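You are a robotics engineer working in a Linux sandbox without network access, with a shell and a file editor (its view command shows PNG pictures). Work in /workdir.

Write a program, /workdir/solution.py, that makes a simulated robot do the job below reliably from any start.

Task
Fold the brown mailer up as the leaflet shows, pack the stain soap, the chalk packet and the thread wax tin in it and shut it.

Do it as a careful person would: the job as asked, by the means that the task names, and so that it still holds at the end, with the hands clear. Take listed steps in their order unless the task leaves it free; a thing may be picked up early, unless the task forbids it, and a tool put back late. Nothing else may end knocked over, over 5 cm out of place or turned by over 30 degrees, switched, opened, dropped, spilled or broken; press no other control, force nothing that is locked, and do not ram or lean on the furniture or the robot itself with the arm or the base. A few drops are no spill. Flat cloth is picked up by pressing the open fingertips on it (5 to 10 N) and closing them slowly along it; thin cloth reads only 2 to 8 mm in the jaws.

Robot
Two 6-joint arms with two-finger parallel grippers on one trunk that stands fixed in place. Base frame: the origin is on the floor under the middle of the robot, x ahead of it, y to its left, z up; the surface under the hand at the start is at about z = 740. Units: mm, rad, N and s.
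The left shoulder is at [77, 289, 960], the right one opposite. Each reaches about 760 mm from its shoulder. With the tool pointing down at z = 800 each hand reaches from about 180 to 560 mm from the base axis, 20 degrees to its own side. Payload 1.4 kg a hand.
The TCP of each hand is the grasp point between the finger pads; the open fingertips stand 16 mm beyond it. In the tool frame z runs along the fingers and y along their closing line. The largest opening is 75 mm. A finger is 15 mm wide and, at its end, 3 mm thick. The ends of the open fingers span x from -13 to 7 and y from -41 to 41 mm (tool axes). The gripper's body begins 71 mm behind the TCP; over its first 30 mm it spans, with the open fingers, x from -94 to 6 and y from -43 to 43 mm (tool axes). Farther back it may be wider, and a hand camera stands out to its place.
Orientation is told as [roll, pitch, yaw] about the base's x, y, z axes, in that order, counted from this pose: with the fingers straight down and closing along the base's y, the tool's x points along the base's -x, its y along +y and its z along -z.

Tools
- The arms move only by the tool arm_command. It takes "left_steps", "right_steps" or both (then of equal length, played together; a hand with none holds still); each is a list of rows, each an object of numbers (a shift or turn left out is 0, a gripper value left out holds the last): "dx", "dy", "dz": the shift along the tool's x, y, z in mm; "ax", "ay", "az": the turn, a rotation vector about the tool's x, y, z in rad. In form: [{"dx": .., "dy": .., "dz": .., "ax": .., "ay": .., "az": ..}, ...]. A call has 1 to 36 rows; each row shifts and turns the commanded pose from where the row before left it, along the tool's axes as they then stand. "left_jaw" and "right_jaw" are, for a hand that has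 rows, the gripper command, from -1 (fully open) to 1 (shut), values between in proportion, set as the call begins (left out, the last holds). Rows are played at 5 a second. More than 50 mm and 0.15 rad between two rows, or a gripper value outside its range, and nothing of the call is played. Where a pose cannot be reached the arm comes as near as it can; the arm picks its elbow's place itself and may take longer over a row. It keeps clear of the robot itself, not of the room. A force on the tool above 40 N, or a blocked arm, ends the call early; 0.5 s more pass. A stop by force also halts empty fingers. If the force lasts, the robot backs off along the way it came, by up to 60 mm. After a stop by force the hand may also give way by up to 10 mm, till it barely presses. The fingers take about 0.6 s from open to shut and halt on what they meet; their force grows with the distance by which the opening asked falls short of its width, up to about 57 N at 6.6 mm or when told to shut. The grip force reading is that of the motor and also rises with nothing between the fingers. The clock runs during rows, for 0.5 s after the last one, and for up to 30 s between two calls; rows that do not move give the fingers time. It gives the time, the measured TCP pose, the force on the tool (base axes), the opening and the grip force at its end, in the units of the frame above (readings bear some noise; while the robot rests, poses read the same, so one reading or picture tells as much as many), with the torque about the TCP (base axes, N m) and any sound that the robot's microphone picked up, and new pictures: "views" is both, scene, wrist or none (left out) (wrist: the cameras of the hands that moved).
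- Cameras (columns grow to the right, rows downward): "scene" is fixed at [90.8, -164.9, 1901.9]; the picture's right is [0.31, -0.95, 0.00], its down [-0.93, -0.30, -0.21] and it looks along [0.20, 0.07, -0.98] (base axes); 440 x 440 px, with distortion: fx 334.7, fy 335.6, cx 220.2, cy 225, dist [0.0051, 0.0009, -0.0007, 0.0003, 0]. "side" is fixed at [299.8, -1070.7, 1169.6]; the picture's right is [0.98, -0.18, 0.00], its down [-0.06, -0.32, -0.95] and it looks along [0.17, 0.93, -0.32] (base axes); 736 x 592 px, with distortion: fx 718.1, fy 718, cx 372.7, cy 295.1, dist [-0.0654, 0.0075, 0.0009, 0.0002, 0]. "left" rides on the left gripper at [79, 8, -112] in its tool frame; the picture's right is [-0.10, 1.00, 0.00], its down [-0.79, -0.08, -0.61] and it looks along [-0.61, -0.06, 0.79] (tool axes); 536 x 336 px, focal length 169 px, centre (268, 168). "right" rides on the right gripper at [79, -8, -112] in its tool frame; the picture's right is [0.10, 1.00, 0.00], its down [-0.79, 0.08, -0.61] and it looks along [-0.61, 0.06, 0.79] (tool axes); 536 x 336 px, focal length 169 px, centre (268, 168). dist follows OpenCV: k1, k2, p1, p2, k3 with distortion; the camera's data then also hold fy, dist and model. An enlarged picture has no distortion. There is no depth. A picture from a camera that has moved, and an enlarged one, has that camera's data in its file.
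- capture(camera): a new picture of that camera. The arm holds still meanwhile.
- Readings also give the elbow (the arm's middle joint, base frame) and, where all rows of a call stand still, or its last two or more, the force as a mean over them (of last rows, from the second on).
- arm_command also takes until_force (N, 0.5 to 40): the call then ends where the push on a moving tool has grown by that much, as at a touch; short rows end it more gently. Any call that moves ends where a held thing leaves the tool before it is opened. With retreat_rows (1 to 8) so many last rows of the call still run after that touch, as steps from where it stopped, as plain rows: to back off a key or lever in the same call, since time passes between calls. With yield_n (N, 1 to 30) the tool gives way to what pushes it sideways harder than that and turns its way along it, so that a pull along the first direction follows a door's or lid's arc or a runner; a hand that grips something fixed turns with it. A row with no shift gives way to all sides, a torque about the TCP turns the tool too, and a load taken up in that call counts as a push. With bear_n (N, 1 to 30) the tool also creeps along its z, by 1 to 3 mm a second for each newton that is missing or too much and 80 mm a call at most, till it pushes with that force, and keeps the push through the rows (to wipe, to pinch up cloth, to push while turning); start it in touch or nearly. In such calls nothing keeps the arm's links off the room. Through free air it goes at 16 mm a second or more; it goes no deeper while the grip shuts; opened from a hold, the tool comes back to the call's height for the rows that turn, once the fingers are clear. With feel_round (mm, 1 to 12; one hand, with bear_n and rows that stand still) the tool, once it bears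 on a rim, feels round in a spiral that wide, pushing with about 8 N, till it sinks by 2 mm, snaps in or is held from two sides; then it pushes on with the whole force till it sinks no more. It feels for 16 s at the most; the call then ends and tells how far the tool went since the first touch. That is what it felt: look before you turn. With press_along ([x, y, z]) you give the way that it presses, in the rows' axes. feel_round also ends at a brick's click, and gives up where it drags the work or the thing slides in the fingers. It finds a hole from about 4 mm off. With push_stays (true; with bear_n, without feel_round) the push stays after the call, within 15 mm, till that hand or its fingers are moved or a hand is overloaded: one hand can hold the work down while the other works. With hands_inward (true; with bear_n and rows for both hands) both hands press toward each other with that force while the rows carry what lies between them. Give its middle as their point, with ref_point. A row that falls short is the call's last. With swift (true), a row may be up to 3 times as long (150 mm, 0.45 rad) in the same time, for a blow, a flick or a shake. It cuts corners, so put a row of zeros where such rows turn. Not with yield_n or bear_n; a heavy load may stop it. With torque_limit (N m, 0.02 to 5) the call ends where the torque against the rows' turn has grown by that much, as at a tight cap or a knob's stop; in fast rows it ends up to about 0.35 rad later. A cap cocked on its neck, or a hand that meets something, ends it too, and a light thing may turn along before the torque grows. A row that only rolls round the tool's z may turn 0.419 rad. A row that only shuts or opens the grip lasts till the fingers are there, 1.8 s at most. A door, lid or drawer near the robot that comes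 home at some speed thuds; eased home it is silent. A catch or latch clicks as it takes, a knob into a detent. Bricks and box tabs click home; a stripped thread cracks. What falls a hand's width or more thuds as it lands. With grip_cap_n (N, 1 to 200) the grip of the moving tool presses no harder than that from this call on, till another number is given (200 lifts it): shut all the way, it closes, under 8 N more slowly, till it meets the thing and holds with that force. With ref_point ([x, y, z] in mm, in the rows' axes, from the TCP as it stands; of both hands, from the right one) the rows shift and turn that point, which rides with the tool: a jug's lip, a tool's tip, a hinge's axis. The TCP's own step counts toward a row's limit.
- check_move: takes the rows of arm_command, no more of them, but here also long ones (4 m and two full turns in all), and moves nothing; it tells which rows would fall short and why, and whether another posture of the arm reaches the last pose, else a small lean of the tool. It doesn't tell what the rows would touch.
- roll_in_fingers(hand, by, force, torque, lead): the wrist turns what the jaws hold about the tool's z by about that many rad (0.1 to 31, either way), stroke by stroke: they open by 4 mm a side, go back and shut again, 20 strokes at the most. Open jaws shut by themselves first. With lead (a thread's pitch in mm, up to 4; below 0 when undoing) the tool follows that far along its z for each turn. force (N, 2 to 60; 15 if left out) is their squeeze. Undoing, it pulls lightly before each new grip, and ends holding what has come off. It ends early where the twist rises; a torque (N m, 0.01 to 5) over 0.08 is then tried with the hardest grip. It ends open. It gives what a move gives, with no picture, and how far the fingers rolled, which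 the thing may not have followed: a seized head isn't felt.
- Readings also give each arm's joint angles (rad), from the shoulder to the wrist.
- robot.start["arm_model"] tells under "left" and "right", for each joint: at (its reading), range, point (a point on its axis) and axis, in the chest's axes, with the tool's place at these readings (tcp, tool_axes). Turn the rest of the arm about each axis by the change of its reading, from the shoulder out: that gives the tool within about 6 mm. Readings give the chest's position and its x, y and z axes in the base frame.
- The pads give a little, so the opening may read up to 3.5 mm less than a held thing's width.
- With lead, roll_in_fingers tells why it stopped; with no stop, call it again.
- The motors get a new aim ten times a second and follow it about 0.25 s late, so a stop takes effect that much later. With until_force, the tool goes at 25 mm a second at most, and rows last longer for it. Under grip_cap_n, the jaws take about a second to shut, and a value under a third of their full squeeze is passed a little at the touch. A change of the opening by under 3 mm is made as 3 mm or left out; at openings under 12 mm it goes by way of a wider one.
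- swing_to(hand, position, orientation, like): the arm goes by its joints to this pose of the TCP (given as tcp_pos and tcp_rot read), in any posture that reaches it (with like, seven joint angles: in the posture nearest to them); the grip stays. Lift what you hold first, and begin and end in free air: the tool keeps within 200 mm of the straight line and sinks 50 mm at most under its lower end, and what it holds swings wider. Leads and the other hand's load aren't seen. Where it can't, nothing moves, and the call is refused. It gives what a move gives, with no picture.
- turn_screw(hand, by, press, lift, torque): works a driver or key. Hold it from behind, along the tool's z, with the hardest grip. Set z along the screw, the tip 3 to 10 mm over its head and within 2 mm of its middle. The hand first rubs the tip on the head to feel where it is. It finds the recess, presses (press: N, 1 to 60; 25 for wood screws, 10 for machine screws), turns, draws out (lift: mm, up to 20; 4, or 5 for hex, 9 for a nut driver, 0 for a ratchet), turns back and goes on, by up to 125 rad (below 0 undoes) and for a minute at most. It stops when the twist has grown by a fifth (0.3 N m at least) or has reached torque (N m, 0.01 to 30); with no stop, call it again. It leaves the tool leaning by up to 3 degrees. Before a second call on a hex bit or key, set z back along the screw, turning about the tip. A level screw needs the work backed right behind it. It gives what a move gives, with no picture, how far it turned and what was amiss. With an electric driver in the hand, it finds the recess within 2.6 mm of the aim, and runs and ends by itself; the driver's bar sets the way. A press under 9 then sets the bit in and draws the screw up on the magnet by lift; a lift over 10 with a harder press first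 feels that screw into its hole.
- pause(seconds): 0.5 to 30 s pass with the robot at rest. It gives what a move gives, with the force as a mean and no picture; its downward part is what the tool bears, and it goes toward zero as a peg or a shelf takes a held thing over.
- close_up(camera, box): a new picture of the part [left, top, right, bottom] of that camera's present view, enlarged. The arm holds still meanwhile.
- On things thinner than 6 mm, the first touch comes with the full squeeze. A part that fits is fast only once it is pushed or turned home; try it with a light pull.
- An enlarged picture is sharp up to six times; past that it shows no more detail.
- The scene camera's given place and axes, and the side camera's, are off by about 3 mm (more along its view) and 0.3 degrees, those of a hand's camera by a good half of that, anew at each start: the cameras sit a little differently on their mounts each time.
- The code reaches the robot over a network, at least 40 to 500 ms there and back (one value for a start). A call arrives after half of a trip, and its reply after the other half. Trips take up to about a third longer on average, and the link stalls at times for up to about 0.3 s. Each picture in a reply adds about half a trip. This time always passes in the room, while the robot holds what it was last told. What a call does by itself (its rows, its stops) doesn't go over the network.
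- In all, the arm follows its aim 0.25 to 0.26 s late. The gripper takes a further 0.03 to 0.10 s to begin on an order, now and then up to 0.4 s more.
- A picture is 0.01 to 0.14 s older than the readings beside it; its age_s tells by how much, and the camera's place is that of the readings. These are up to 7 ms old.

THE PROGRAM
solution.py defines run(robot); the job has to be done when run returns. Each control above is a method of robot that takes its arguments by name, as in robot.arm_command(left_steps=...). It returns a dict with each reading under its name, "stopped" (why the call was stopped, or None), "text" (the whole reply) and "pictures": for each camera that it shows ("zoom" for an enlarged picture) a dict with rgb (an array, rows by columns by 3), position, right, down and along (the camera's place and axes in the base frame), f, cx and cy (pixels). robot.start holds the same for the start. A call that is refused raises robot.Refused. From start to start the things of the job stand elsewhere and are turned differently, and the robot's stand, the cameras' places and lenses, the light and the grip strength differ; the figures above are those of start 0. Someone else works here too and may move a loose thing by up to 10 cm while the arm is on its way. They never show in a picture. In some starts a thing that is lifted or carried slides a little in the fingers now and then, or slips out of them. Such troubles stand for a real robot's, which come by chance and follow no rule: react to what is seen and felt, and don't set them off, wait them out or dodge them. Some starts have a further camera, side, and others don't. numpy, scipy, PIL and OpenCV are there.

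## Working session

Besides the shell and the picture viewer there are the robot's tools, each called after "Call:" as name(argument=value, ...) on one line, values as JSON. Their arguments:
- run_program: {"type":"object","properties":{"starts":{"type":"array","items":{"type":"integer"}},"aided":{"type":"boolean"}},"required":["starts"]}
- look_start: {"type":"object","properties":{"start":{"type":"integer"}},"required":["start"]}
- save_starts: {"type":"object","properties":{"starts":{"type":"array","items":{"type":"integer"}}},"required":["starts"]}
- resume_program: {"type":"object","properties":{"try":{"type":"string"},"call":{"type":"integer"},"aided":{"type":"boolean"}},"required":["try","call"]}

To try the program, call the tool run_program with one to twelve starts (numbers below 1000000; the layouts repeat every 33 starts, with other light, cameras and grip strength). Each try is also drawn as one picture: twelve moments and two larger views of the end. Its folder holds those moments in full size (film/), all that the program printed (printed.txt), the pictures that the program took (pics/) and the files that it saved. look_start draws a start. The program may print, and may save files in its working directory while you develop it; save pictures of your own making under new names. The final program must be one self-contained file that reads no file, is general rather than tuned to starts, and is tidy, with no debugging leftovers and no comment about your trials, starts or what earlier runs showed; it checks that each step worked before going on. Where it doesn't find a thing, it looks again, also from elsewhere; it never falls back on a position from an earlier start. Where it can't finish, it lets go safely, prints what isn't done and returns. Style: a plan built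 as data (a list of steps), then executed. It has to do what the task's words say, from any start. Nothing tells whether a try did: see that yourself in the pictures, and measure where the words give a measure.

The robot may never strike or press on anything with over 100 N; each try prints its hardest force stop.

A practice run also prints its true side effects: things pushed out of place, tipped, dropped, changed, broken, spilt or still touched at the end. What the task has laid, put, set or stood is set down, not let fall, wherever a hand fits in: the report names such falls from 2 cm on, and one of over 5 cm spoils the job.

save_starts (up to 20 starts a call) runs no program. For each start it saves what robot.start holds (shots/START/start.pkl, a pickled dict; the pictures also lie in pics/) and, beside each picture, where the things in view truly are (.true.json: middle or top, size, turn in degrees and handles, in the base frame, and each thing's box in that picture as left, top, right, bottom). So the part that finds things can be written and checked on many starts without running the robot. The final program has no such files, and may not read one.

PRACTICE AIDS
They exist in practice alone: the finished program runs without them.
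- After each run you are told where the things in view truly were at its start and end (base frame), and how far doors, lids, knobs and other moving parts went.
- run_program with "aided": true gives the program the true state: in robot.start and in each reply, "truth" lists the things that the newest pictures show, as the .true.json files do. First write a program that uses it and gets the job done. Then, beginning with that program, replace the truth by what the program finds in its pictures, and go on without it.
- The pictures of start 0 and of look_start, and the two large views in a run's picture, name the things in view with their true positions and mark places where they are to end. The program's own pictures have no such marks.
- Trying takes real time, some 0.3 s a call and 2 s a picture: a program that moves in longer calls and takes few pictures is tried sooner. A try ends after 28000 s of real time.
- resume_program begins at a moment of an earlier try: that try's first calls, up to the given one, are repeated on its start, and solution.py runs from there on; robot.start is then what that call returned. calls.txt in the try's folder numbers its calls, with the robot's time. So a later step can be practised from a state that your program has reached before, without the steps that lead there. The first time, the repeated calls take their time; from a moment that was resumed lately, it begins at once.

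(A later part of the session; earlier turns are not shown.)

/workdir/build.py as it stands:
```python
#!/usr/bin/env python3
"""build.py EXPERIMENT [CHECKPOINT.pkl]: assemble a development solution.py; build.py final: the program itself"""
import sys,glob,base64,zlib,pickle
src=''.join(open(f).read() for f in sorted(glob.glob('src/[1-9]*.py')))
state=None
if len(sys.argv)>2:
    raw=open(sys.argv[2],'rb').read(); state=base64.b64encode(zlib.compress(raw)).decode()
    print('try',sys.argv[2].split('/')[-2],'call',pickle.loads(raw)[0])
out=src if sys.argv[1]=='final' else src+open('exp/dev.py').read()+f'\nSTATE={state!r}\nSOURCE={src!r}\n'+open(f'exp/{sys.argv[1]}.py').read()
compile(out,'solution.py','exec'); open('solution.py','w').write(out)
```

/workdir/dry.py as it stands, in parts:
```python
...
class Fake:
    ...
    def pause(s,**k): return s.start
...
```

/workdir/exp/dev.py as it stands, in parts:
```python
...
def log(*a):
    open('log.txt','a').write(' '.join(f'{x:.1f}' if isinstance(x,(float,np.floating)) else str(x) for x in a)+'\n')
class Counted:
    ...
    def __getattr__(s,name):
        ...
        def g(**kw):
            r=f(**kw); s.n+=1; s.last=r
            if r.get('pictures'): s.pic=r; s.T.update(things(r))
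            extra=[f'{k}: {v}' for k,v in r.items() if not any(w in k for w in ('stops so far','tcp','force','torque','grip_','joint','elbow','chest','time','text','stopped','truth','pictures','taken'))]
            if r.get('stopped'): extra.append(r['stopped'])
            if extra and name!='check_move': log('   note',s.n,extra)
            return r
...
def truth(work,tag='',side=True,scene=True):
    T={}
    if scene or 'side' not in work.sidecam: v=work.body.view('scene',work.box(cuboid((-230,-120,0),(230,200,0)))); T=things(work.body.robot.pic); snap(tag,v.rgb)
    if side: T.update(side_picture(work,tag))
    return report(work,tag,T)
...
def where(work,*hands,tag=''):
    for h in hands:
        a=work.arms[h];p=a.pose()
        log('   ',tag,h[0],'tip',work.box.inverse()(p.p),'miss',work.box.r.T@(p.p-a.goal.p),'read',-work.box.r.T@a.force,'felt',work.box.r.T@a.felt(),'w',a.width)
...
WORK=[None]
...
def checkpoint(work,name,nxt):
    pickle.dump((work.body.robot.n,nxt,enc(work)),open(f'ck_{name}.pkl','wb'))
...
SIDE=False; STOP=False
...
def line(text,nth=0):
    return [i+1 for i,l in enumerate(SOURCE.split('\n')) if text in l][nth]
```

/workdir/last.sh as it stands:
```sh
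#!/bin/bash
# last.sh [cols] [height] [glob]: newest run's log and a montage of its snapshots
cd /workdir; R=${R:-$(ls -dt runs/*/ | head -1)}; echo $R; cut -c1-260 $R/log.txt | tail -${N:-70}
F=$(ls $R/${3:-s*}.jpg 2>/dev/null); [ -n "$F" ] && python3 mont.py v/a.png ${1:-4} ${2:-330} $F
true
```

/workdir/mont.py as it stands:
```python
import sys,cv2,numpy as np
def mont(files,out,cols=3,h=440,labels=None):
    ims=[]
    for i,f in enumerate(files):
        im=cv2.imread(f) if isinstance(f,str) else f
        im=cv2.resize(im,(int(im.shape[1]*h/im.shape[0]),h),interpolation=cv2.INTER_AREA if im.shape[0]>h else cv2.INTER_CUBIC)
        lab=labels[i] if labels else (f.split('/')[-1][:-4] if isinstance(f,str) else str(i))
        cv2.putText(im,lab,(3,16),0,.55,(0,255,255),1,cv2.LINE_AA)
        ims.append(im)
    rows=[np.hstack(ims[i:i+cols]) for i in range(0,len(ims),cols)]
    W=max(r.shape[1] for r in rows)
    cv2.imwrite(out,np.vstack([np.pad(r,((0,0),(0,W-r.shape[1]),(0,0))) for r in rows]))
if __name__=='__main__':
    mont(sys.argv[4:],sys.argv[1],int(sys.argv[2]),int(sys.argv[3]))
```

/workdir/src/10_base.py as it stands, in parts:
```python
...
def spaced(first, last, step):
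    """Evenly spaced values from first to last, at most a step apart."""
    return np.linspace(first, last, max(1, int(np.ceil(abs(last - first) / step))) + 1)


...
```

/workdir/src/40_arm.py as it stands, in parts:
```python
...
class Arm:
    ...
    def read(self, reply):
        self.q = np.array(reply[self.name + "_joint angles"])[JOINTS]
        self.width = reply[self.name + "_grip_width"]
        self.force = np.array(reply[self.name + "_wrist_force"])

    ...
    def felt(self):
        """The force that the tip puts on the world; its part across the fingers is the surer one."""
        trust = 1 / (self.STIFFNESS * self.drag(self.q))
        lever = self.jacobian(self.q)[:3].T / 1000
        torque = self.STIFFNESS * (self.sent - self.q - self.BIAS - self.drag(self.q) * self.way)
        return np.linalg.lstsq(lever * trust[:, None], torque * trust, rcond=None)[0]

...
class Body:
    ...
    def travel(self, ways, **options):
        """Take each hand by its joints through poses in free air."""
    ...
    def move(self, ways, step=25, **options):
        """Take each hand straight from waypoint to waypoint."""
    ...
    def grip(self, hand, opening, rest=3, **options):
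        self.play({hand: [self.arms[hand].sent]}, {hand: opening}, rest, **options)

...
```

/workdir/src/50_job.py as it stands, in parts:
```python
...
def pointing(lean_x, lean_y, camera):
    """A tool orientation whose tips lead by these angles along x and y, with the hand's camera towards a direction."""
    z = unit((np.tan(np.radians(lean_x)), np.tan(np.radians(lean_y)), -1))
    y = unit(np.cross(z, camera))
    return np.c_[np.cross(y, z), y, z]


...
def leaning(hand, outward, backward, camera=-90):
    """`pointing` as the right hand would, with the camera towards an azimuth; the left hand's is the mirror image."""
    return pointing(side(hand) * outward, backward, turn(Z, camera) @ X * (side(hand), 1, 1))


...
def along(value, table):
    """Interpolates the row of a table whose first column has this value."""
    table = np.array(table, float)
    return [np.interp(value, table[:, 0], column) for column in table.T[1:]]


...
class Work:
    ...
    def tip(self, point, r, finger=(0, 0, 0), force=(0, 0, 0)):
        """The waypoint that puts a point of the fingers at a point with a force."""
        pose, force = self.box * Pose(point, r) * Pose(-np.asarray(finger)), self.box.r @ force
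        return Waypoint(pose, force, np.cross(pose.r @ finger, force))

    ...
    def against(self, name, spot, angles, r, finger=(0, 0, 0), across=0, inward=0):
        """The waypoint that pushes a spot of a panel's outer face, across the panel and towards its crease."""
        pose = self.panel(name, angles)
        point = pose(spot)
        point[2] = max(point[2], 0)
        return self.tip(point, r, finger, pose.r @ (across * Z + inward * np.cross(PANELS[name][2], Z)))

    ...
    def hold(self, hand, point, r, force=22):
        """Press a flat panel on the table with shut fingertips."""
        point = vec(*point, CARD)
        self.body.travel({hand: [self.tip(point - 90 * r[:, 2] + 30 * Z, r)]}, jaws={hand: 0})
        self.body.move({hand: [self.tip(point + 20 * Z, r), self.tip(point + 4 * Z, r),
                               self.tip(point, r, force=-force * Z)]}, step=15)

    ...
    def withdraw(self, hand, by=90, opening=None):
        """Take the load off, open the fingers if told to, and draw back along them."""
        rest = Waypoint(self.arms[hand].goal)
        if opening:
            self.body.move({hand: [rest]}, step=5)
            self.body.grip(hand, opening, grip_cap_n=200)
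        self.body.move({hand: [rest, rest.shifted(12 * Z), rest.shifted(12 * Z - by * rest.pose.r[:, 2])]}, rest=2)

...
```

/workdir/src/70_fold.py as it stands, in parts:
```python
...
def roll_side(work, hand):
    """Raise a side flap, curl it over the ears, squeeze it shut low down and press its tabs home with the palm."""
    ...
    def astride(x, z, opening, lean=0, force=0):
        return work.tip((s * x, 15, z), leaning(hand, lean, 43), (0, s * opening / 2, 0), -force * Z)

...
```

```bash
cd /workdir; cat > exp/t2.py <<'E'
FEED=True; STOP=True; SIDE=False
L=line('astride(94, 21, 9)' if 0 else 'astride(94, 23, 9)')
def TRACE(f,l,n):
    if f=='roll_side' and l==L:
        checkpoint(WORK[0],'squeezed','x'); raise Stop
class Stop(Exception): pass
def experiment(work,nxt):
    global TRACE
    hand='right'; s=1; b=work.body
    if nxt!='x':
        try: roll_side(work,hand)
        except Stop: pass
    TRACE=None
    def palm(force): return work.tip((100 * s, -47, 73), leaning(hand, 0, 43), (6, 0, -87), -force * Z)
    def T(tag):
        where(work,hand,tag=tag); truth(work,tag,side=False); log('      grip',b.robot.lastmove[hand+'_grip_force'])
    T('hard'); b.grip(hand,9,rest=5); T('g9')
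    b.move({hand:[palm(12)]},6,rest=2); T('p12')
    for o in (12,15,12,9):
        b.grip(hand,o,rest=5); T(f'g{o}')
    work.withdraw('left',60); T('free')
    for o in (12,15,12,9):
        b.grip(hand,o,rest=5); T(f'g{o}')
    b.move({hand:[palm(22)]},6,rest=2); T('p22')
E
python3 - <<'E'
s=open('/workdir/exp/dev.py').read()
s=s.replace("r=f(**kw); s.n+=1; s.last=r\n","r=f(**kw); s.n+=1; s.last=r\n            if 'time' in r: s.lastmove=r\n")
open('/workdir/exp/dev.py','w').write(s)
E
cat > lg.sh <<'E'
#!/bin/bash
# lg.sh [run]: the newest log, shortened
cd /workdir; R=${1:-$(ls -dt runs/*/ | head -1)}; echo $R; sed -e 's/\([0-9]\)([0-9-]*)/\1/g' -e 's/| box/|/' -e 's/tilt 0 //' -e 's/ felt.*w / w /' -e 's/the commanded pose is now the measured one//' $R/log.txt | cut -c1-${W:-190} | tail -${N:-100}
E
chmod +x lg.sh; python3 build.py t2 runs/059_start14/ck_roll_side_r.pkl
```

```text
try 059_start14 call 281
```

Call:
resume_program(try="059_start14", call=281, aided=true)

```text
start 14: the program ran to its end; ended at 760 s after 69 calls; force stops 0; side effects: order box right side is still touched; order box right inner is still touched; order box right roll is still touched; picture: runs/069_start14/film.png
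truly, at the start (base frame, mm): brown mailer middle [464.0, -52.0, 741.0], turned 4.0 degrees; stain soap middle [251.0, 278.0, 749.0], turned -108.0 degrees; brown mailer inside top [464.0, -48.0, 743.0], turned 4.0 degrees; chalk packet middle [346.0, 364.0, 748.0], turned -63.0 degrees; thread wax tin middle [315.0, -324.0, 748.0], turned 17.0 degrees; brown mailer left lid wing middle [334.0, 131.0, 741.0], turned to 0.0 degrees (shut 90.0, open 0.0); brown mailer left front ear middle [343.0, -154.0, 741.0], turned to -0.0 degrees (shut 90.0, open 0.0); brown mailer left back ear middle [331.0, 35.0, 741.0], turned to 0.0 degrees (shut 90.0, open 0.0); brown mailer left wall top middle [288.0, -63.0, 741.0], turned to 0.0 degrees (shut 90.0, open 0.0); brown mailer left outer wall middle [326.0, -60.0, 741.0], turned to 0.0 degrees (shut 90.0, open 0.0); brown mailer left inner wall middle [251.0, -65.0, 741.0], turned to 0.0 degrees (shut 90.0, open 0.0); brown mailer lid middle [452.0, 138.0, 741.0], turned to -0.0 degrees (shut 90.0, open 0.0); brown mailer tuck flap middle [446.0, 229.0, 741.0], turned to -0.0 degrees (shut 90.0, open 0.0); brown mailer back wall middle [458.0, 44.0, 741.0], turned to -0.0 degrees (shut 90.0, open 0.0); brown mailer front wall middle [470.0, -147.0, 741.0], turned to 0.0 degrees (shut 90.0, open 0.0); brown mailer right lid wing middle [570.0, 146.0, 741.0], turned to 0.0 degrees (shut 90.0, open 0.0)
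truly, at the end (base frame, mm): brown mailer middle [390.0, 9.0, 741.0], turned -89.0 degrees; stain soap middle [410.0, 466.0, 749.0], turned -154.0 degrees; brown mailer inside top [394.0, 9.0, 743.0], turned -89.0 degrees; chalk packet middle [346.0, 364.0, 748.0], turned -63.0 degrees; thread wax tin middle [315.0, -324.0, 748.0], turned 17.0 degrees; brown mailer right outer wall middle [392.0, -95.0, 776.0], turned to 89.9 degrees (shut 90.0, open 0.0); brown mailer right inner wall middle [391.0, -88.0, 779.0], turned to 109.5 degrees (shut 90.0, open 0.0); brown mailer right back ear middle [425.0, -91.0, 774.0], turned to 89.6 degrees (shut 90.0, open 0.0); brown mailer right wall top middle [392.0, -91.0, 812.0], turned to 69.3 degrees (shut 90.0, open 0.0); brown mailer right front ear middle [355.0, -92.0, 777.0], turned to 89.6 degrees (shut 90.0, open 0.0); brown mailer left lid wing middle [455.0, 128.0, 870.0], turned to 0.0 degrees (shut 90.0, open 0.0); brown mailer left front ear middle [351.0, 112.0, 777.0], turned to 80.6 degrees (shut 90.0, open 0.0); brown mailer left back ear middle [421.0, 114.0, 774.0], turned to 79.6 degrees (shut 90.0, open 0.0); brown mailer back wall middle [450.0, 10.0, 776.0], turned to 91.2 degrees (shut 90.0, open 0.0); brown mailer right lid wing middle [460.0, -108.0, 870.0], turned to 0.0 degrees (shut 90.0, open 0.0); brown mailer front wall middle [326.0, 7.0, 776.0], turned to 85.8 degrees (shut 90.0, open 0.0)
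truly, parts that move: brown mailer left lid wing turns from 90 (shut) to 0 (open) degrees: 0 at the start, 0 to 0.1 on the way, 0 at the end; brown mailer left front ear turns from 90 (shut) to 0 (open) degrees: -0 at the start, -0 to 80.9 on the way, 80.6 at the end; brown mailer left back ear turns from 90 (shut) to 0 (open) degrees: 0 at the start, 0 to 88.8 on the way, 79.6 at the end; brown mailer left wall top turns from 90 (shut) to 0 (open) degrees: 0 at the start, 0 to 1 on the way, 0.8 at the end; brown mailer left outer wall turns from 90 (shut) to 0 (open) degrees: 0 at the start, 0 to 0.2 on the way, 0.1 at the end; brown mailer left inner wall turns from 90 (shut) to 0 (open) degrees: 0 at the start, 0 to 0 on the way, -0 at the end; brown mailer lid turns from 90 (shut) to 0 (open) degrees: -0 at the start, -9.9 to -0 on the way, -9.6 at the end; brown mailer tuck flap turns from 90 (shut) to 0 (open) degrees: -0 at the start, -0.9 to -0 on the way, -0.9 at the end
```

```bash
cd /workdir; ./lg.sh
```

```text
runs/069_start14/
    hard r tip [94.4 14.8 25. ] miss [-4.1 -0.2  2. ] read [ 2.1  0.9 -6. ] w 8.3
[325] hard: front=86 back=92 Lfe=81 Rfe=90 Lbe=86 Rbe=90 Router=90 Rtop=68 Rinner=112 | 390 7 -91 err -5.4 -6.5 0.8
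      grip 59.7
    g9 r tip [93.1 14.9 25.5] miss [-5.4 -0.1  2.5] read [-0.3 -0.9  0. ] w 9.2
[327] g9: front=86 back=91 Lfe=81 Rfe=90 Lbe=87 Rbe=90 Router=90 Rtop=66 Rinner=113 | 390 7 -91 err -5.4 -6.5 0.8
      grip 2.7
    p12 r tip [92.2 16.8 22.8] miss [-7.8  0.   9.3] read [  2.    4.9 -20.8] w 9.2
[329] p12: front=86 back=91 Lfe=81 Rfe=90 Lbe=87 Rbe=90 Router=90 Rtop=69 Rinner=111 | 390 7 -91 err -5.4 -6.5 0.8
      grip 3.2
    g12 r tip [91.3 16.9 22.3] miss [-8.7  0.2  8.9] read [  0.9   4.1 -20.5] w 12.2
[331] g12: front=84 back=91 Lfe=81 Rfe=90 Lbe=87 Rbe=90 Router=90 Rtop=70 Rinner=107 | 391 7 -91 err -6.4 -6.5 0.8
      grip 0.6
    g15 r tip [89.5 17.6 22.9] miss [-10.5   0.8   9.4] read [  1.6   2.8 -21.1] w 15.1
[333] g15: front=86 back=91 Lfe=81 Rfe=90 Lbe=88 Rbe=90 Router=90 Rtop=70 Rinner=107 | 391 7 -90 err -6.4 -6.5 -0.2
      grip 0.0
    g12 r tip [91.2 17.9 22.7] miss [-8.8  1.1  9.3] read [ -0.4   5.9 -22.7] w 12.4
[335] g12: front=86 back=91 Lfe=81 Rfe=90 Lbe=88 Rbe=90 Router=90 Rtop=70 Rinner=107 | 391 7 -90 err -6.4 -6.5 -0.2
      grip 1.5
   note 336 ['stopped in row 5 (right hand): the held thing left the tool; ']
    g9 r tip [91.9 18.1 22.5] miss [-8.1  1.4  9.1] read [  2.4   4.5 -23.6] w 8.5
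[338] g9: front=86 back=91 Lfe=81 Rfe=90 Lbe=88 Rbe=90 Router=90 Rtop=69 Rinner=111 | 391 7 -90 err -6.4 -6.5 -0.2
      grip 60.1
    free r tip [92.  18.5 22.5] miss [-8.   1.7  9. ] read [  0.8   4.7 -22.5] w 8.5
[340] free: front=86 back=91 Lfe=81 Rfe=90 Lbe=80 Rbe=90 Router=90 Rtop=69 Rinner=111 | 391 7 -90 err -6.4 -6.5 -0.2
      grip 59.9
    g12 r tip [89.2 19.1 23.1] miss [-10.8   2.4   9.6] read [  1.    3.8 -21.7] w 12.4
[342] g12: front=86 back=91 Lfe=81 Rfe=90 Lbe=80 Rbe=90 Router=90 Rtop=70 Rinner=109 | 390 8 -89 err -5.4 -7.5 -1.2
      grip 0.1
    g15 r tip [88.2 19.4 23.4] miss [-11.8   2.7   9.9] read [  1.5   4.  -21.4] w 15.3
[344] g15: front=86 back=91 Lfe=81 Rfe=90 Lbe=80 Rbe=90 Router=90 Rtop=70 Rinner=109 | 390 8 -89 tilt 1 err -5.4 -7.5 -1.2
      grip 0.0
    g12 r tip [88.7 19.7 23.5] miss [-11.3   3.   10.1] read [  0.7   6.  -21.3] w 12.2
[346] g12: front=86 back=91 Lfe=81 Rfe=90 Lbe=80 Rbe=90 Router=90 Rtop=70 Rinner=109 | 389 8 -89 err -4.4 -7.5 -1.2
      grip 0.0
    g9 r tip [89.5 20.5 23.8] miss [-10.5   3.8  10.3] read [ -0.    5.7 -21.9] w 10.1
[348] g9: front=86 back=91 Lfe=81 Rfe=90 Lbe=80 Rbe=90 Router=90 Rtop=69 Rinner=109 | 389 9 -89 err -4.4 -8.5 -1.2
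      grip 9.7
    p22 r tip [92.4 16.6 18.1] miss [-7.6 -0.1  4.6] read [ -0.2   3.7 -27.2] w 10.1
[350] p22: front=86 back=91 Lfe=81 Rfe=90 Lbe=80 Rbe=90 Router=90 Rtop=69 Rinner=110 | 390 9 -89 err -5.4 -8.5 -1.2
      grip 9.0
```

```bash
cd /workdir; cat > exp/t2.py <<'E'
FEED=True; STOP=True; SIDE=False
def experiment(work,nxt):
    body, hand, first = work.body, "left", work.shape["back"]
    def T(tag): where(work,hand,tag=tag); truth(work,tag,side=True)
    def face(back, across=0, inward=0, off=2, height=38):
        r = pointing(*along(back, [(45, 38, -62), (145, 20, -15)]), -X)
        return work.against("lid", (20, 130 + height, -off), {"back": back, "lid": 22}, r, across=across, inward=inward)
    work.hold("right", (215, 0), pointing(0, 32, -Y))
    body.travel({hand: [work.tip((-120, 320, 190), pointing(20, -20, -X)), work.tip((0, 260, 125), pointing(33, -45, -X))]}, jaws={hand: 0})
    body.move({hand: [face(first - 10, off=30, height=50), face(first - 8, off=10)]}, 30)
    body.move({hand: [face(a, np.interp(a - first, (0, 40), (0.5, 2.7)), 1) for a in spaced(first, 110, 10)]}, 10); T('110')
    for a in (125,140,152): body.move({hand:[face(a,2.7,1)]},10); T(str(a))
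    body.robot.pause(seconds=15); T('pause')
    body.move({hand: [face(a) for a in range(145, 64, -10)] + [face(65, off=30, height=40), work.tip((-20, 220, 140), pointing(33, -35, -X))]}, 20); T('out')
    body.robot.pause(seconds=30); T('pause')
E
python3 build.py t2 runs/059_start14/ck_fold_back.pkl
```

```text
try 059_start14 call 135
```

Call:
resume_program(try="059_start14", call=135, aided=true)

```text
start 14: the program ran to its end; ended at 445 s after 25 calls; force stops 0; side effects: order box right inner is still touched; picture: runs/070_start14/film.png
truly, at the start (base frame, mm): brown mailer middle [464.0, -52.0, 741.0], turned 4.0 degrees; stain soap middle [251.0, 278.0, 749.0], turned -108.0 degrees; brown mailer inside top [464.0, -48.0, 743.0], turned 4.0 degrees; chalk packet middle [346.0, 364.0, 748.0], turned -63.0 degrees; thread wax tin middle [315.0, -324.0, 748.0], turned 17.0 degrees; brown mailer left lid wing middle [334.0, 131.0, 741.0], turned to 0.0 degrees (shut 90.0, open 0.0); brown mailer left front ear middle [343.0, -154.0, 741.0], turned to -0.0 degrees (shut 90.0, open 0.0); brown mailer left back ear middle [331.0, 35.0, 741.0], turned to 0.0 degrees (shut 90.0, open 0.0); brown mailer left wall top middle [288.0, -63.0, 741.0], turned to 0.0 degrees (shut 90.0, open 0.0); brown mailer left outer wall middle [326.0, -60.0, 741.0], turned to 0.0 degrees (shut 90.0, open 0.0); brown mailer left inner wall middle [251.0, -65.0, 741.0], turned to 0.0 degrees (shut 90.0, open 0.0); brown mailer lid middle [452.0, 138.0, 741.0], turned to -0.0 degrees (shut 90.0, open 0.0); brown mailer tuck flap middle [446.0, 229.0, 741.0], turned to -0.0 degrees (shut 90.0, open 0.0); brown mailer back wall middle [458.0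, 44.0, 741.0], turned to -0.0 degrees (shut 90.0, open 0.0); brown mailer front wall middle [470.0, -147.0, 741.0], turned to 0.0 degrees (shut 90.0, open 0.0); brown mailer right lid wing middle [570.0, 146.0, 741.0], turned to 0.0 degrees (shut 90.0, open 0.0)
truly, at the end (base frame, mm): brown mailer middle [387.0, -24.0, 742.0], turned -27.0 degrees; stain soap middle [410.0, 466.0, 749.0], turned -154.0 degrees; brown mailer inside top [389.0, -20.0, 743.0], turned -27.0 degrees; chalk packet middle [346.0, 364.0, 748.0], turned -63.0 degrees; thread wax tin middle [315.0, -324.0, 748.0], turned 17.0 degrees; brown mailer right inner wall middle [576.0, -122.0, 741.0], turned to 0.6 degrees (shut 90.0, open 0.0); brown mailer right wall top middle [543.0, -105.0, 741.0], turned to -0.5 degrees (shut 90.0, open 0.0); brown mailer right outer wall middle [510.0, -87.0, 741.0], turned to -0.0 degrees (shut 90.0, open 0.0); brown mailer right front ear middle [468.0, -145.0, 773.0], turned to -1.0 degrees (shut 90.0, open 0.0); brown mailer right back ear middle [529.0, -27.0, 775.0], turned to -0.8 degrees (shut 90.0, open 0.0); brown mailer right lid wing middle [509.0, -46.0, 865.0], turned to 0.1 degrees (shut 90.0, open 0.0); brown mailer lid middle [404.0, 9.0, 864.0], turned to 27.4 degrees (shut 90.0, open 0.0); brown mailer back wall middle [416.0, 31.0, 776.0], turned to 88.6 degrees (shut 90.0, open 0.0); brown mailer left lid wing middle [299.0, 63.0, 865.0], turned to 0.1 degrees (shut 90.0, open 0.0); brown mailer front wall middle [355.0, -86.0, 775.0], turned to 75.4 degrees (shut 90.0, open 0.0); brown mailer left back ear middle [303.0, 90.0, 775.0], turned to -0.8 degrees (shut 90.0, open 0.0)
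truly, parts that move: brown mailer left lid wing turns from 90 (shut) to 0 (open) degrees: 0 at the start, 0 to 0.2 on the way, 0.1 at the end; brown mailer left front ear turns from 90 (shut) to 0 (open) degrees: -0 at the start, -14.2 to 0.2 on the way, -1 at the end; brown mailer left back ear turns from 90 (shut) to 0 (open) degrees: 0 at the start, -0.8 to 0.1 on the way, -0.8 at the end; brown mailer left wall top turns from 90 (shut) to 0 (open) degrees: 0 at the start, 0 to 0 on the way, 0 at the end; brown mailer left outer wall turns from 90 (shut) to 0 (open) degrees: 0 at the start, 0 to 0 on the way, 0 at the end; brown mailer left inner wall turns from 90 (shut) to 0 (open) degrees: 0 at the start, 0 to 0 on the way, 0 at the end; brown mailer lid turns from 90 (shut) to 0 (open) degrees: -0 at the start, -0 to 48.8 on the way, 27.4 at the end; brown mailer tuck flap turns from 90 (shut) to 0 (open) degrees: -0 at the start, -0.1 to 6.5 on the way, 1.4 at the end
```

```bash
cd /workdir; N=90 ./last.sh 4 330 's*[13579]_*'
```

```text
runs/070_start14/
    110 l tip [13.5 16.5 93.3] miss [-6.5  1.1 -3.2] read [ 2.4 -1.8 -0.3] felt [ 0.4 -1.4 -2.8] w 0.0
[142] 110: front=82 back=106(43) lid=33(22) tuck=1 | box 387 -24 -27 tilt 0 err -3.2 0.6 -0.3
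    125 l tip [14.4 -6.2 78.1] miss [-5.6  1.4 -3.3] read [ 5.7 -1.3 -2.2] felt [-0.2 -0.4 -2.6] w 0.0
[145] 125: front=82 back=122(43) lid=33(22) tuck=1 | box 387 -24 -27 tilt 0 err -3.2 0.6 -0.3
    140 l tip [ 14.1 -21.   62.3] miss [-5.9  5.   1.5] read [ 6.4 -2.9 -4.4] felt [ 0.9 -1.  -5.1] w 0.0
[148] 140: front=81 back=135(43) lid=31(22) tuck=1 | box 387 -24 -27 tilt 0 err -3.2 0.6 -0.3
    152 l tip [ 13.8 -24.7  58.9] miss [-6.2 11.7 17.5] read [  9.6  -5.5 -13.2] felt [  3.6  -3.5 -13.2] w 0.0
[151] 152: front=78(82) back=140(43) Rbe=-8(0) lid=23 tuck=1 | box 387 -24 -27 tilt 0 err -3.2 0.6 -0.3
    pause l tip [ 13.8 -24.7  58.9] miss [-6.2 11.7 17.5] read [  9.6  -5.5 -13.2] felt [  3.6  -3.5 -13.2] w 0.0
[154] pause: front=76(82) back=143(43) Rbe=-14(0) lid=20 tuck=1 | box 387 -24 -27 tilt 0 err -3.2 0.6 -0.3
    out l tip [-16.8 216.6 144. ] miss [ 3.2 -3.4  4. ] read [-5.6 -2.7  0.4] felt [-0.4  0.3 -0.3] w 0.0
[157] out: front=75(82) back=89(43) lid=27(22) | box 387 -24 -27 tilt 0 err -3.2 0.6 -0.3
    pause l tip [-16.8 216.6 144. ] miss [ 3.2 -3.4  4. ] read [-5.6 -2.7  0.4] felt [-0.4  0.3 -0.3] w 0.0
[160] pause: front=75(82) back=89(43) lid=27(22) | box 387 -24 -27 tilt 0 err -3.2 0.6 -0.3
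```

View /workdir/v/a.png

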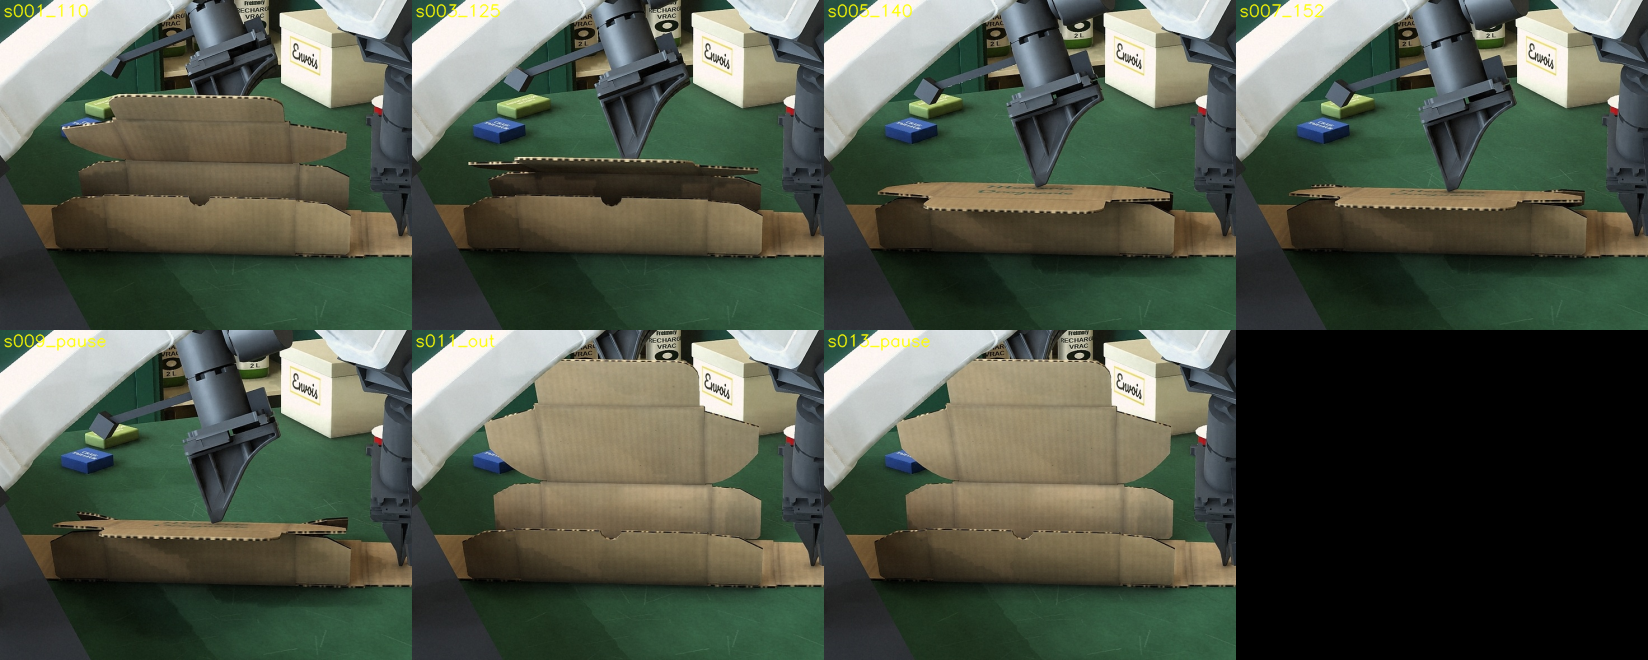

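```bash
cd /workdir; python3 - <<'E'
s=open('exp/t2.py').read()
a=s.index("    body.move({hand: [face(a, np.interp")
s=s[:a]+'''    for peak,wait in ((135,0),(135,15),(135,30),(135,60)):
        body.move({hand: [face(first - 8, off=10)]+[face(a, np.interp(a - first, (0, 40), (0.5, 2.7)), 1) for a in spaced(first, peak, 10)]}, 10)
        truth(work,'peak',side=False)
        for w in [30]*(wait//30)+[wait%30]*(wait%30>0): body.robot.pause(seconds=w)
        body.move({hand: [face(a) for a in range(peak-7, 64, -10)] + [face(65, off=30, height=40), work.tip((-20, 220, 140), pointing(33, -35, -X))]}, 20)
        first=truth(work,f'out {peak} {wait}',side=False)['back']
'''
open('exp/t2.py','w').write(s)
E
python3 build.py t2 runs/059_start14/ck_fold_back.pkl
```

```text
try 059_start14 call 135
```

Call:
resume_program(try="059_start14", call=135, aided=true)

```text
start 14: the program ran to its end; ended at 533 s after 24 calls; force stops 0; side effects: order box right inner is still touched; picture: runs/071_start14/film.png
truly, at the start (base frame, mm): brown mailer middle [464.0, -52.0, 741.0], turned 4.0 degrees; stain soap middle [251.0, 278.0, 749.0], turned -108.0 degrees; brown mailer inside top [464.0, -48.0, 743.0], turned 4.0 degrees; chalk packet middle [346.0, 364.0, 748.0], turned -63.0 degrees; thread wax tin middle [315.0, -324.0, 748.0], turned 17.0 degrees; brown mailer left lid wing middle [334.0, 131.0, 741.0], turned to 0.0 degrees (shut 90.0, open 0.0); brown mailer left front ear middle [343.0, -154.0, 741.0], turned to -0.0 degrees (shut 90.0, open 0.0); brown mailer left back ear middle [331.0, 35.0, 741.0], turned to 0.0 degrees (shut 90.0, open 0.0); brown mailer left wall top middle [288.0, -63.0, 741.0], turned to 0.0 degrees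 (shut 90.0, open 0.0); brown mailer left outer wall middle [326.0, -60.0, 741.0], turned to 0.0 degrees (shut 90.0, open 0.0); brown mailer left inner wall middle [251.0, -65.0, 741.0], turned to 0.0 degrees (shut 90.0, open 0.0); brown mailer lid middle [452.0, 138.0, 741.0], turned to -0.0 degrees (shut 90.0, open 0.0); brown mailer tuck flap middle [446.0, 229.0, 741.0], turned to -0.0 degrees (shut 90.0, open 0.0); brown mailer back wall middle [458.0, 44.0, 741.0], turned to -0.0 degrees (shut 90.0, open 0.0); brown mailer front wall middle [470.0, -147.0, 741.0], turned to 0.0 degrees (shut 90.0, open 0.0); brown mailer right lid wing middle [570.0, 146.0, 741.0], turned to 0.0 degrees (shut 90.0, open 0.0)
truly, at the end (base frame, mm): brown mailer middle [387.0, -24.0, 742.0], turned -27.0 degrees; stain soap middle [410.0, 466.0, 749.0], turned -154.0 degrees; brown mailer inside top [389.0, -20.0, 743.0], turned -27.0 degrees; chalk packet middle [346.0, 364.0, 748.0], turned -63.0 degrees; thread wax tin middle [315.0, -324.0, 748.0], turned 17.0 degrees; brown mailer right inner wall middle [577.0, -122.0, 741.0], turned to 0.6 degrees (shut 90.0, open 0.0); brown mailer right wall top middle [543.0, -105.0, 741.0], turned to -0.5 degrees (shut 90.0, open 0.0); brown mailer right outer wall middle [510.0, -87.0, 742.0], turned to -0.0 degrees (shut 90.0, open 0.0); brown mailer right front ear middle [470.0, -142.0, 774.0], turned to -0.9 degrees (shut 90.0, open 0.0); brown mailer right back ear middle [531.0, -23.0, 774.0], turned to -0.7 degrees (shut 90.0, open 0.0); brown mailer right lid wing middle [516.0, -31.0, 867.0], turned to 0.2 degrees (shut 90.0, open 0.0); brown mailer lid middle [411.0, 23.0, 867.0], turned to 27.1 degrees (shut 90.0,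 open 0.0); brown mailer left lid wing middle [307.0, 77.0, 867.0], turned to 0.2 degrees (shut 90.0, open 0.0); brown mailer back wall middle [418.0, 35.0, 776.0], turned to 81.5 degrees (shut 90.0, open 0.0); brown mailer tuck flap middle [398.0, -3.0, 952.0], turned to 1.2 degrees (shut 90.0, open 0.0); brown mailer left back ear middle [305.0, 94.0, 774.0], turned to -0.7 degrees (shut 90.0, open 0.0)
truly, parts that move: brown mailer left lid wing turns from 90 (shut) to 0 (open) degrees: 0 at the start, 0 to 0.2 on the way, 0.2 at the end; brown mailer left front ear turns from 90 (shut) to 0 (open) degrees: -0 at the start, -1 to -0 on the way, -1 at the end; brown mailer left back ear turns from 90 (shut) to 0 (open) degrees: 0 at the start, -0.7 to 0 on the way, -0.7 at the end; brown mailer left wall top turns from 90 (shut) to 0 (open) degrees: 0 at the start, 0 to 0 on the way, 0 at the end; brown mailer left outer wall turns from 90 (shut) to 0 (open) degrees: 0 at the start, 0 to 0 on the way, 0 at the end; brown mailer left inner wall turns from 90 (shut) to 0 (open) degrees: 0 at the start, 0 to 0 on the way, 0 at the end; brown mailer lid turns from 90 (shut) to 0 (open) degrees: -0 at the start, -0 to 33.2 on the way, 27.1 at the end; brown mailer tuck flap turns from 90 (shut) to 0 (open) degrees: -0 at the start, -0 to 1.4 on the way, 1.2 at the end
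```

```bash
cd /workdir; ./lg.sh
```

```text
runs/071_start14/
[141] peak: front=82 back=132 lid=33 tuck=1 | 387 -24 -27 err -3.2 0.6 -0.3
[143] out 135 0: front=80 back=68 lid=26 tuck=1 | 387 -24 -27 err -3.2 0.6 -0.3
[145] peak: front=82 back=134 lid=30 tuck=1 | 387 -24 -27 err -3.2 0.6 -0.3
[148] out 135 15: front=82 back=81 lid=27 tuck=1 | 387 -24 -27 err -3.2 0.6 -0.3
[150] peak: front=82 back=134 lid=30 tuck=1 | 387 -24 -27 err -3.2 0.6 -0.3
[153] out 135 30: front=80 back=81 lid=27 tuck=1 | 387 -24 -27 err -3.2 0.6 -0.3
[155] peak: front=81 back=134 lid=29 tuck=1 | 387 -24 -27 err -3.2 0.6 -0.3
[159] out 135 60: front=80 back=82 lid=27 tuck=1 | 387 -24 -27 err -3.2 0.6 -0.3
```

```bash
cd /workdir; ls; wc -l src/*.py exp/*.py; cat src/10_base.py src/20_mailer.py src/25_items.py
```

```text
build.py
dry.py
drys.sh
exp
last.sh
lg.sh
mont.py
old
pics
runs
shots
solution.py
src
start0
tools
v
  102 src/10_base.py
   79 src/20_mailer.py
   21 src/25_items.py
  188 src/30_vision.py
   64 src/35_find.py
  297 src/40_arm.py
  298 src/50_job.py
  182 src/60_items.py
  339 src/70_fold.py
   21 src/80_plan.py
   23 src/90_run.py
    2 exp/all.py
  158 exp/dev.py
    3 exp/fed.py
    5 exp/t1.py
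   16 exp/t2.py
   15 exp/trac.py
 1813 total
"""Folds a roll-end mailer from its flat blank, packs three things in it and shuts it.

Units are mm, N and degrees; joint angles and rotation vectors are in rad.
"""
import re
from collections import namedtuple
from itertools import product

import cv2
import numpy as np
from scipy.optimize import least_squares

TABLE = 740.0
HANDS = ("left", "right")
CAMERAS = ("scene", *HANDS)
X, Y, Z = np.eye(3)


class Failed(Exception):
    """A step could not be done."""


# ---------------------------------------------------------------- geometry

def vec(*v):
    return np.array(v, float)


def unit(v):
    return np.asarray(v, float) / np.linalg.norm(v)


def rot(v):
    """Rotation matrix of a rotation vector."""
    return cv2.Rodrigues(np.asarray(v, float))[0]


def rotvec(m):
    v = vec(m[2, 1] - m[1, 2], m[0, 2] - m[2, 0], m[1, 0] - m[0, 1]) / 2
    s, c = np.linalg.norm(v), (np.trace(m) - 1) / 2
    if c < -0.99:
        return cv2.Rodrigues(m)[0].ravel()
    return v if s < 1e-9 else v / s * np.arctan2(s, c)


def turn(axis, degrees):
    return rot(np.asarray(axis, float) * np.radians(degrees))


def wrap(degrees):
    return (degrees + 180) % 360 - 180


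class Pose:
    """A rigid placement: position p and rotation r."""

    def __init__(self, p=(0, 0, 0), r=np.eye(3)):
        self.p, self.r = np.array(p, float), np.array(r, float)

    def __mul__(self, other):
        return Pose(self.p + self.r @ other.p, self.r @ other.r)

    def __call__(self, points):
        return np.asarray(points, float) @ self.r.T + self.p

    def inverse(self):
        return Pose(-self.r.T @ self.p, self.r.T)

    def shifted(self, by):
        return Pose(self.p + by, self.r)

    def nudged(self, twist):
        return Pose(self.p + twist[:3], rot(twist[3:]) @ self.r)

    def twist_to(self, other):
        return np.r_[other.p - self.p, rotvec(other.r @ self.r.T)]

    @property
    def yaw(self):
        return azimuth(self.r[:, 0])


def hinge(point, axis, degrees):
    r = turn(axis, degrees)
    return Pose(point - r @ point, r)


def on_table(x, y, yaw):
    return Pose((x, y, TABLE), turn(Z, yaw))


def azimuth(v):
    return np.degrees(np.arctan2(v[1], v[0]))


def spaced(first, last, step):
    """Evenly spaced values from first to last, at most a step apart."""
    return np.linspace(first, last, max(1, int(np.ceil(abs(last - first) / step))) + 1)


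def cuboid(low, high):
    return np.array(list(product(*zip(low, high))), float)


# ---------------------------------------------------------------- the mailer
# Its frame lies on the table under the middle of the floor panel: x runs to
# the right side wall, y to the back wall. Outlines are those of the flat blank.

CARD = 3.0


def _mirrored(outline):
    return [(-x, y) for x, y in outline[::-1]]


def _panels():
    """name -> (parent, point on the crease, axis of folding up, outline)"""
    front = [(0, -119.6), (5.5, -121), (9.7, -125.3), (11, -130.5), (100.2, -130.5), (100.2, -61.5)]
    tuck = [(87.4, 250), (87.4, 291.5), (85.8, 299.6), (80.6, 307), (73.8, 311.4), (65.7, 313)]
    ear = [(100.2, 64.9), (153.5, 64.9), (157.4, 68.7), (157.4, 112.7), (132, 126.5), (100.2, 128.3)]
    panels = {
        "floor": (None, None, None, [(103.3, -61.5), (103.3, 61.5), (-103.3, 61.5), (-103.3, -61.5)]),
        "front": ("floor", (0, -61.5), -X, front + _mirrored(front[1:])),
        "back": ("floor", (0, 61.5), X, [(100.2, 61.5), (100.2, 130.6), (-100.2, 130.6), (-100.2, 61.5)]),
        "lid": ("back", (0, 130.6), X, [(92.6, 130.6), (92.6, 250), (-92.6, 250), (-92.6, 130.6)]),
        "tuck": ("lid", (0, 250), X, tuck + _mirrored(tuck)),
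    }
    sided = {
        "front ear": ("front", 100, [(x, -y) for x, y in ear[::-1]]),
        "back ear": ("back", 100, ear),
        "wing": ("lid", 92.3, [(92.6, 133.7), (101, 134.8), (111, 138.3), (121, 145), (133, 157),
                               (143, 169.4), (151.9, 183.8), (151.9, 222.4), (92.6, 243.8)]),
        "outer": ("floor", 103.3, [(103.3, -62.8), (172.4, -62.8), (172.4, 62.8), (103.3, 62.8)]),
        "top": ("{} outer", 172.4, [(172.4, -59), (179.2, -58.8), (179.2, 58.8), (172.4, 59)]),
        "inner": ("{} top", 179.2, [(179.2, -58.8), (246, -55.7), (246, -44.3), (249, -42), (249, -22.5),
                                    (246, -20.2), (246, 20.2), (249, 22.5), (249, 42), (246, 44.3),
                                    (246, 55.7), (179.2, 58.8)]),
    }
    for side, sign in (("left", -1), ("right", 1)):
        for name, (parent, x, outline) in sided.items():
            panels[f"{side} {name}"] = (parent.format(side), (sign * x, 0), -sign * Y,
                                        outline if sign > 0 else _mirrored(outline))
    return panels


PANELS = _panels()


def panel_poses(base, angles):
    """Where each panel's part of the flat blank lies with the creases at these angles."""
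    poses = {"floor": base}
    for name, (parent, point, axis, _) in PANELS.items():
        if parent:
            poses[name] = poses[parent] * hinge(vec(*point, CARD / 2), axis, angles.get(name, 0))
    return poses


def rim_samples(outline, spacing):
    """Points along a counter-clockwise outline, with their outward normals."""
    points, normals = [], []
    for a, b in zip(outline, outline[1:] + outline[:1]):
        a, b = vec(*a, 0), vec(*b, 0)
        length = np.linalg.norm(b - a)
        if length > 6:
            n = max(1, int(length / spacing))
            along = (b - a) / length
            points += [a + along * (1.5 + (length - 3) * (i + 0.5) / n) for i in range(n)]
            normals += [np.cross(along, Z)] * n
    return np.array(points).reshape(-1, 3), np.array(normals).reshape(-1, 3)


def _blank_rim():
    polygons = [np.array(p[3], np.float32) for p in PANELS.values()]
    samples = [rim_samples(p[3], 4) for p in PANELS.values()]
    points, normals = (np.concatenate(s) for s in zip(*samples))
    free = [all(cv2.pointPolygonTest(g, tuple(p[:2]), False) < 0 for g in polygons)
            for p in points + 5 * normals]
    return points[free] + CARD * Z, normals[free]


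BLANK_RIM = _blank_rim()


# ---------------------------------------------------------------- the things to pack
# A thing's frame lies under its middle with x along its length. Colours are ranges of the log ratios of red and
# of blue to green. It is set down at `spot` in the mailer's frame, by a hand that leans and rolls clear of the walls.

Item = namedtuple("Item", "name length width height red blue spot lean roll")

SOAP = Item("stain soap", 72, 46, 18, (-0.34, 0.0), (-1.0, -0.33), (-55, 4), 30, 18)
CHALK = Item("chalk packet", 56, 50, 17, (-1.5, -0.2), (0.22, 1.5), (3, -16), 21, 0)
TIN = Item("thread wax tin", 52, 52, 17, (0.55, 2.5), (-0.5, 0.3), (57, 24), 38, -20)
ITEMS = (SOAP, CHALK, TIN)


def gap_to(item, pose, points):
    """How far points lie outside a thing's footprint."""
    d = np.abs(pose.inverse()(points)[..., :2])
    if item.length == item.width:
        return np.linalg.norm(d, axis=-1) - item.width / 2
    d = d - vec(item.length, item.width) / 2
    return np.linalg.norm(np.maximum(d, 0), axis=-1) + np.minimum(d.max(-1), 0)
```

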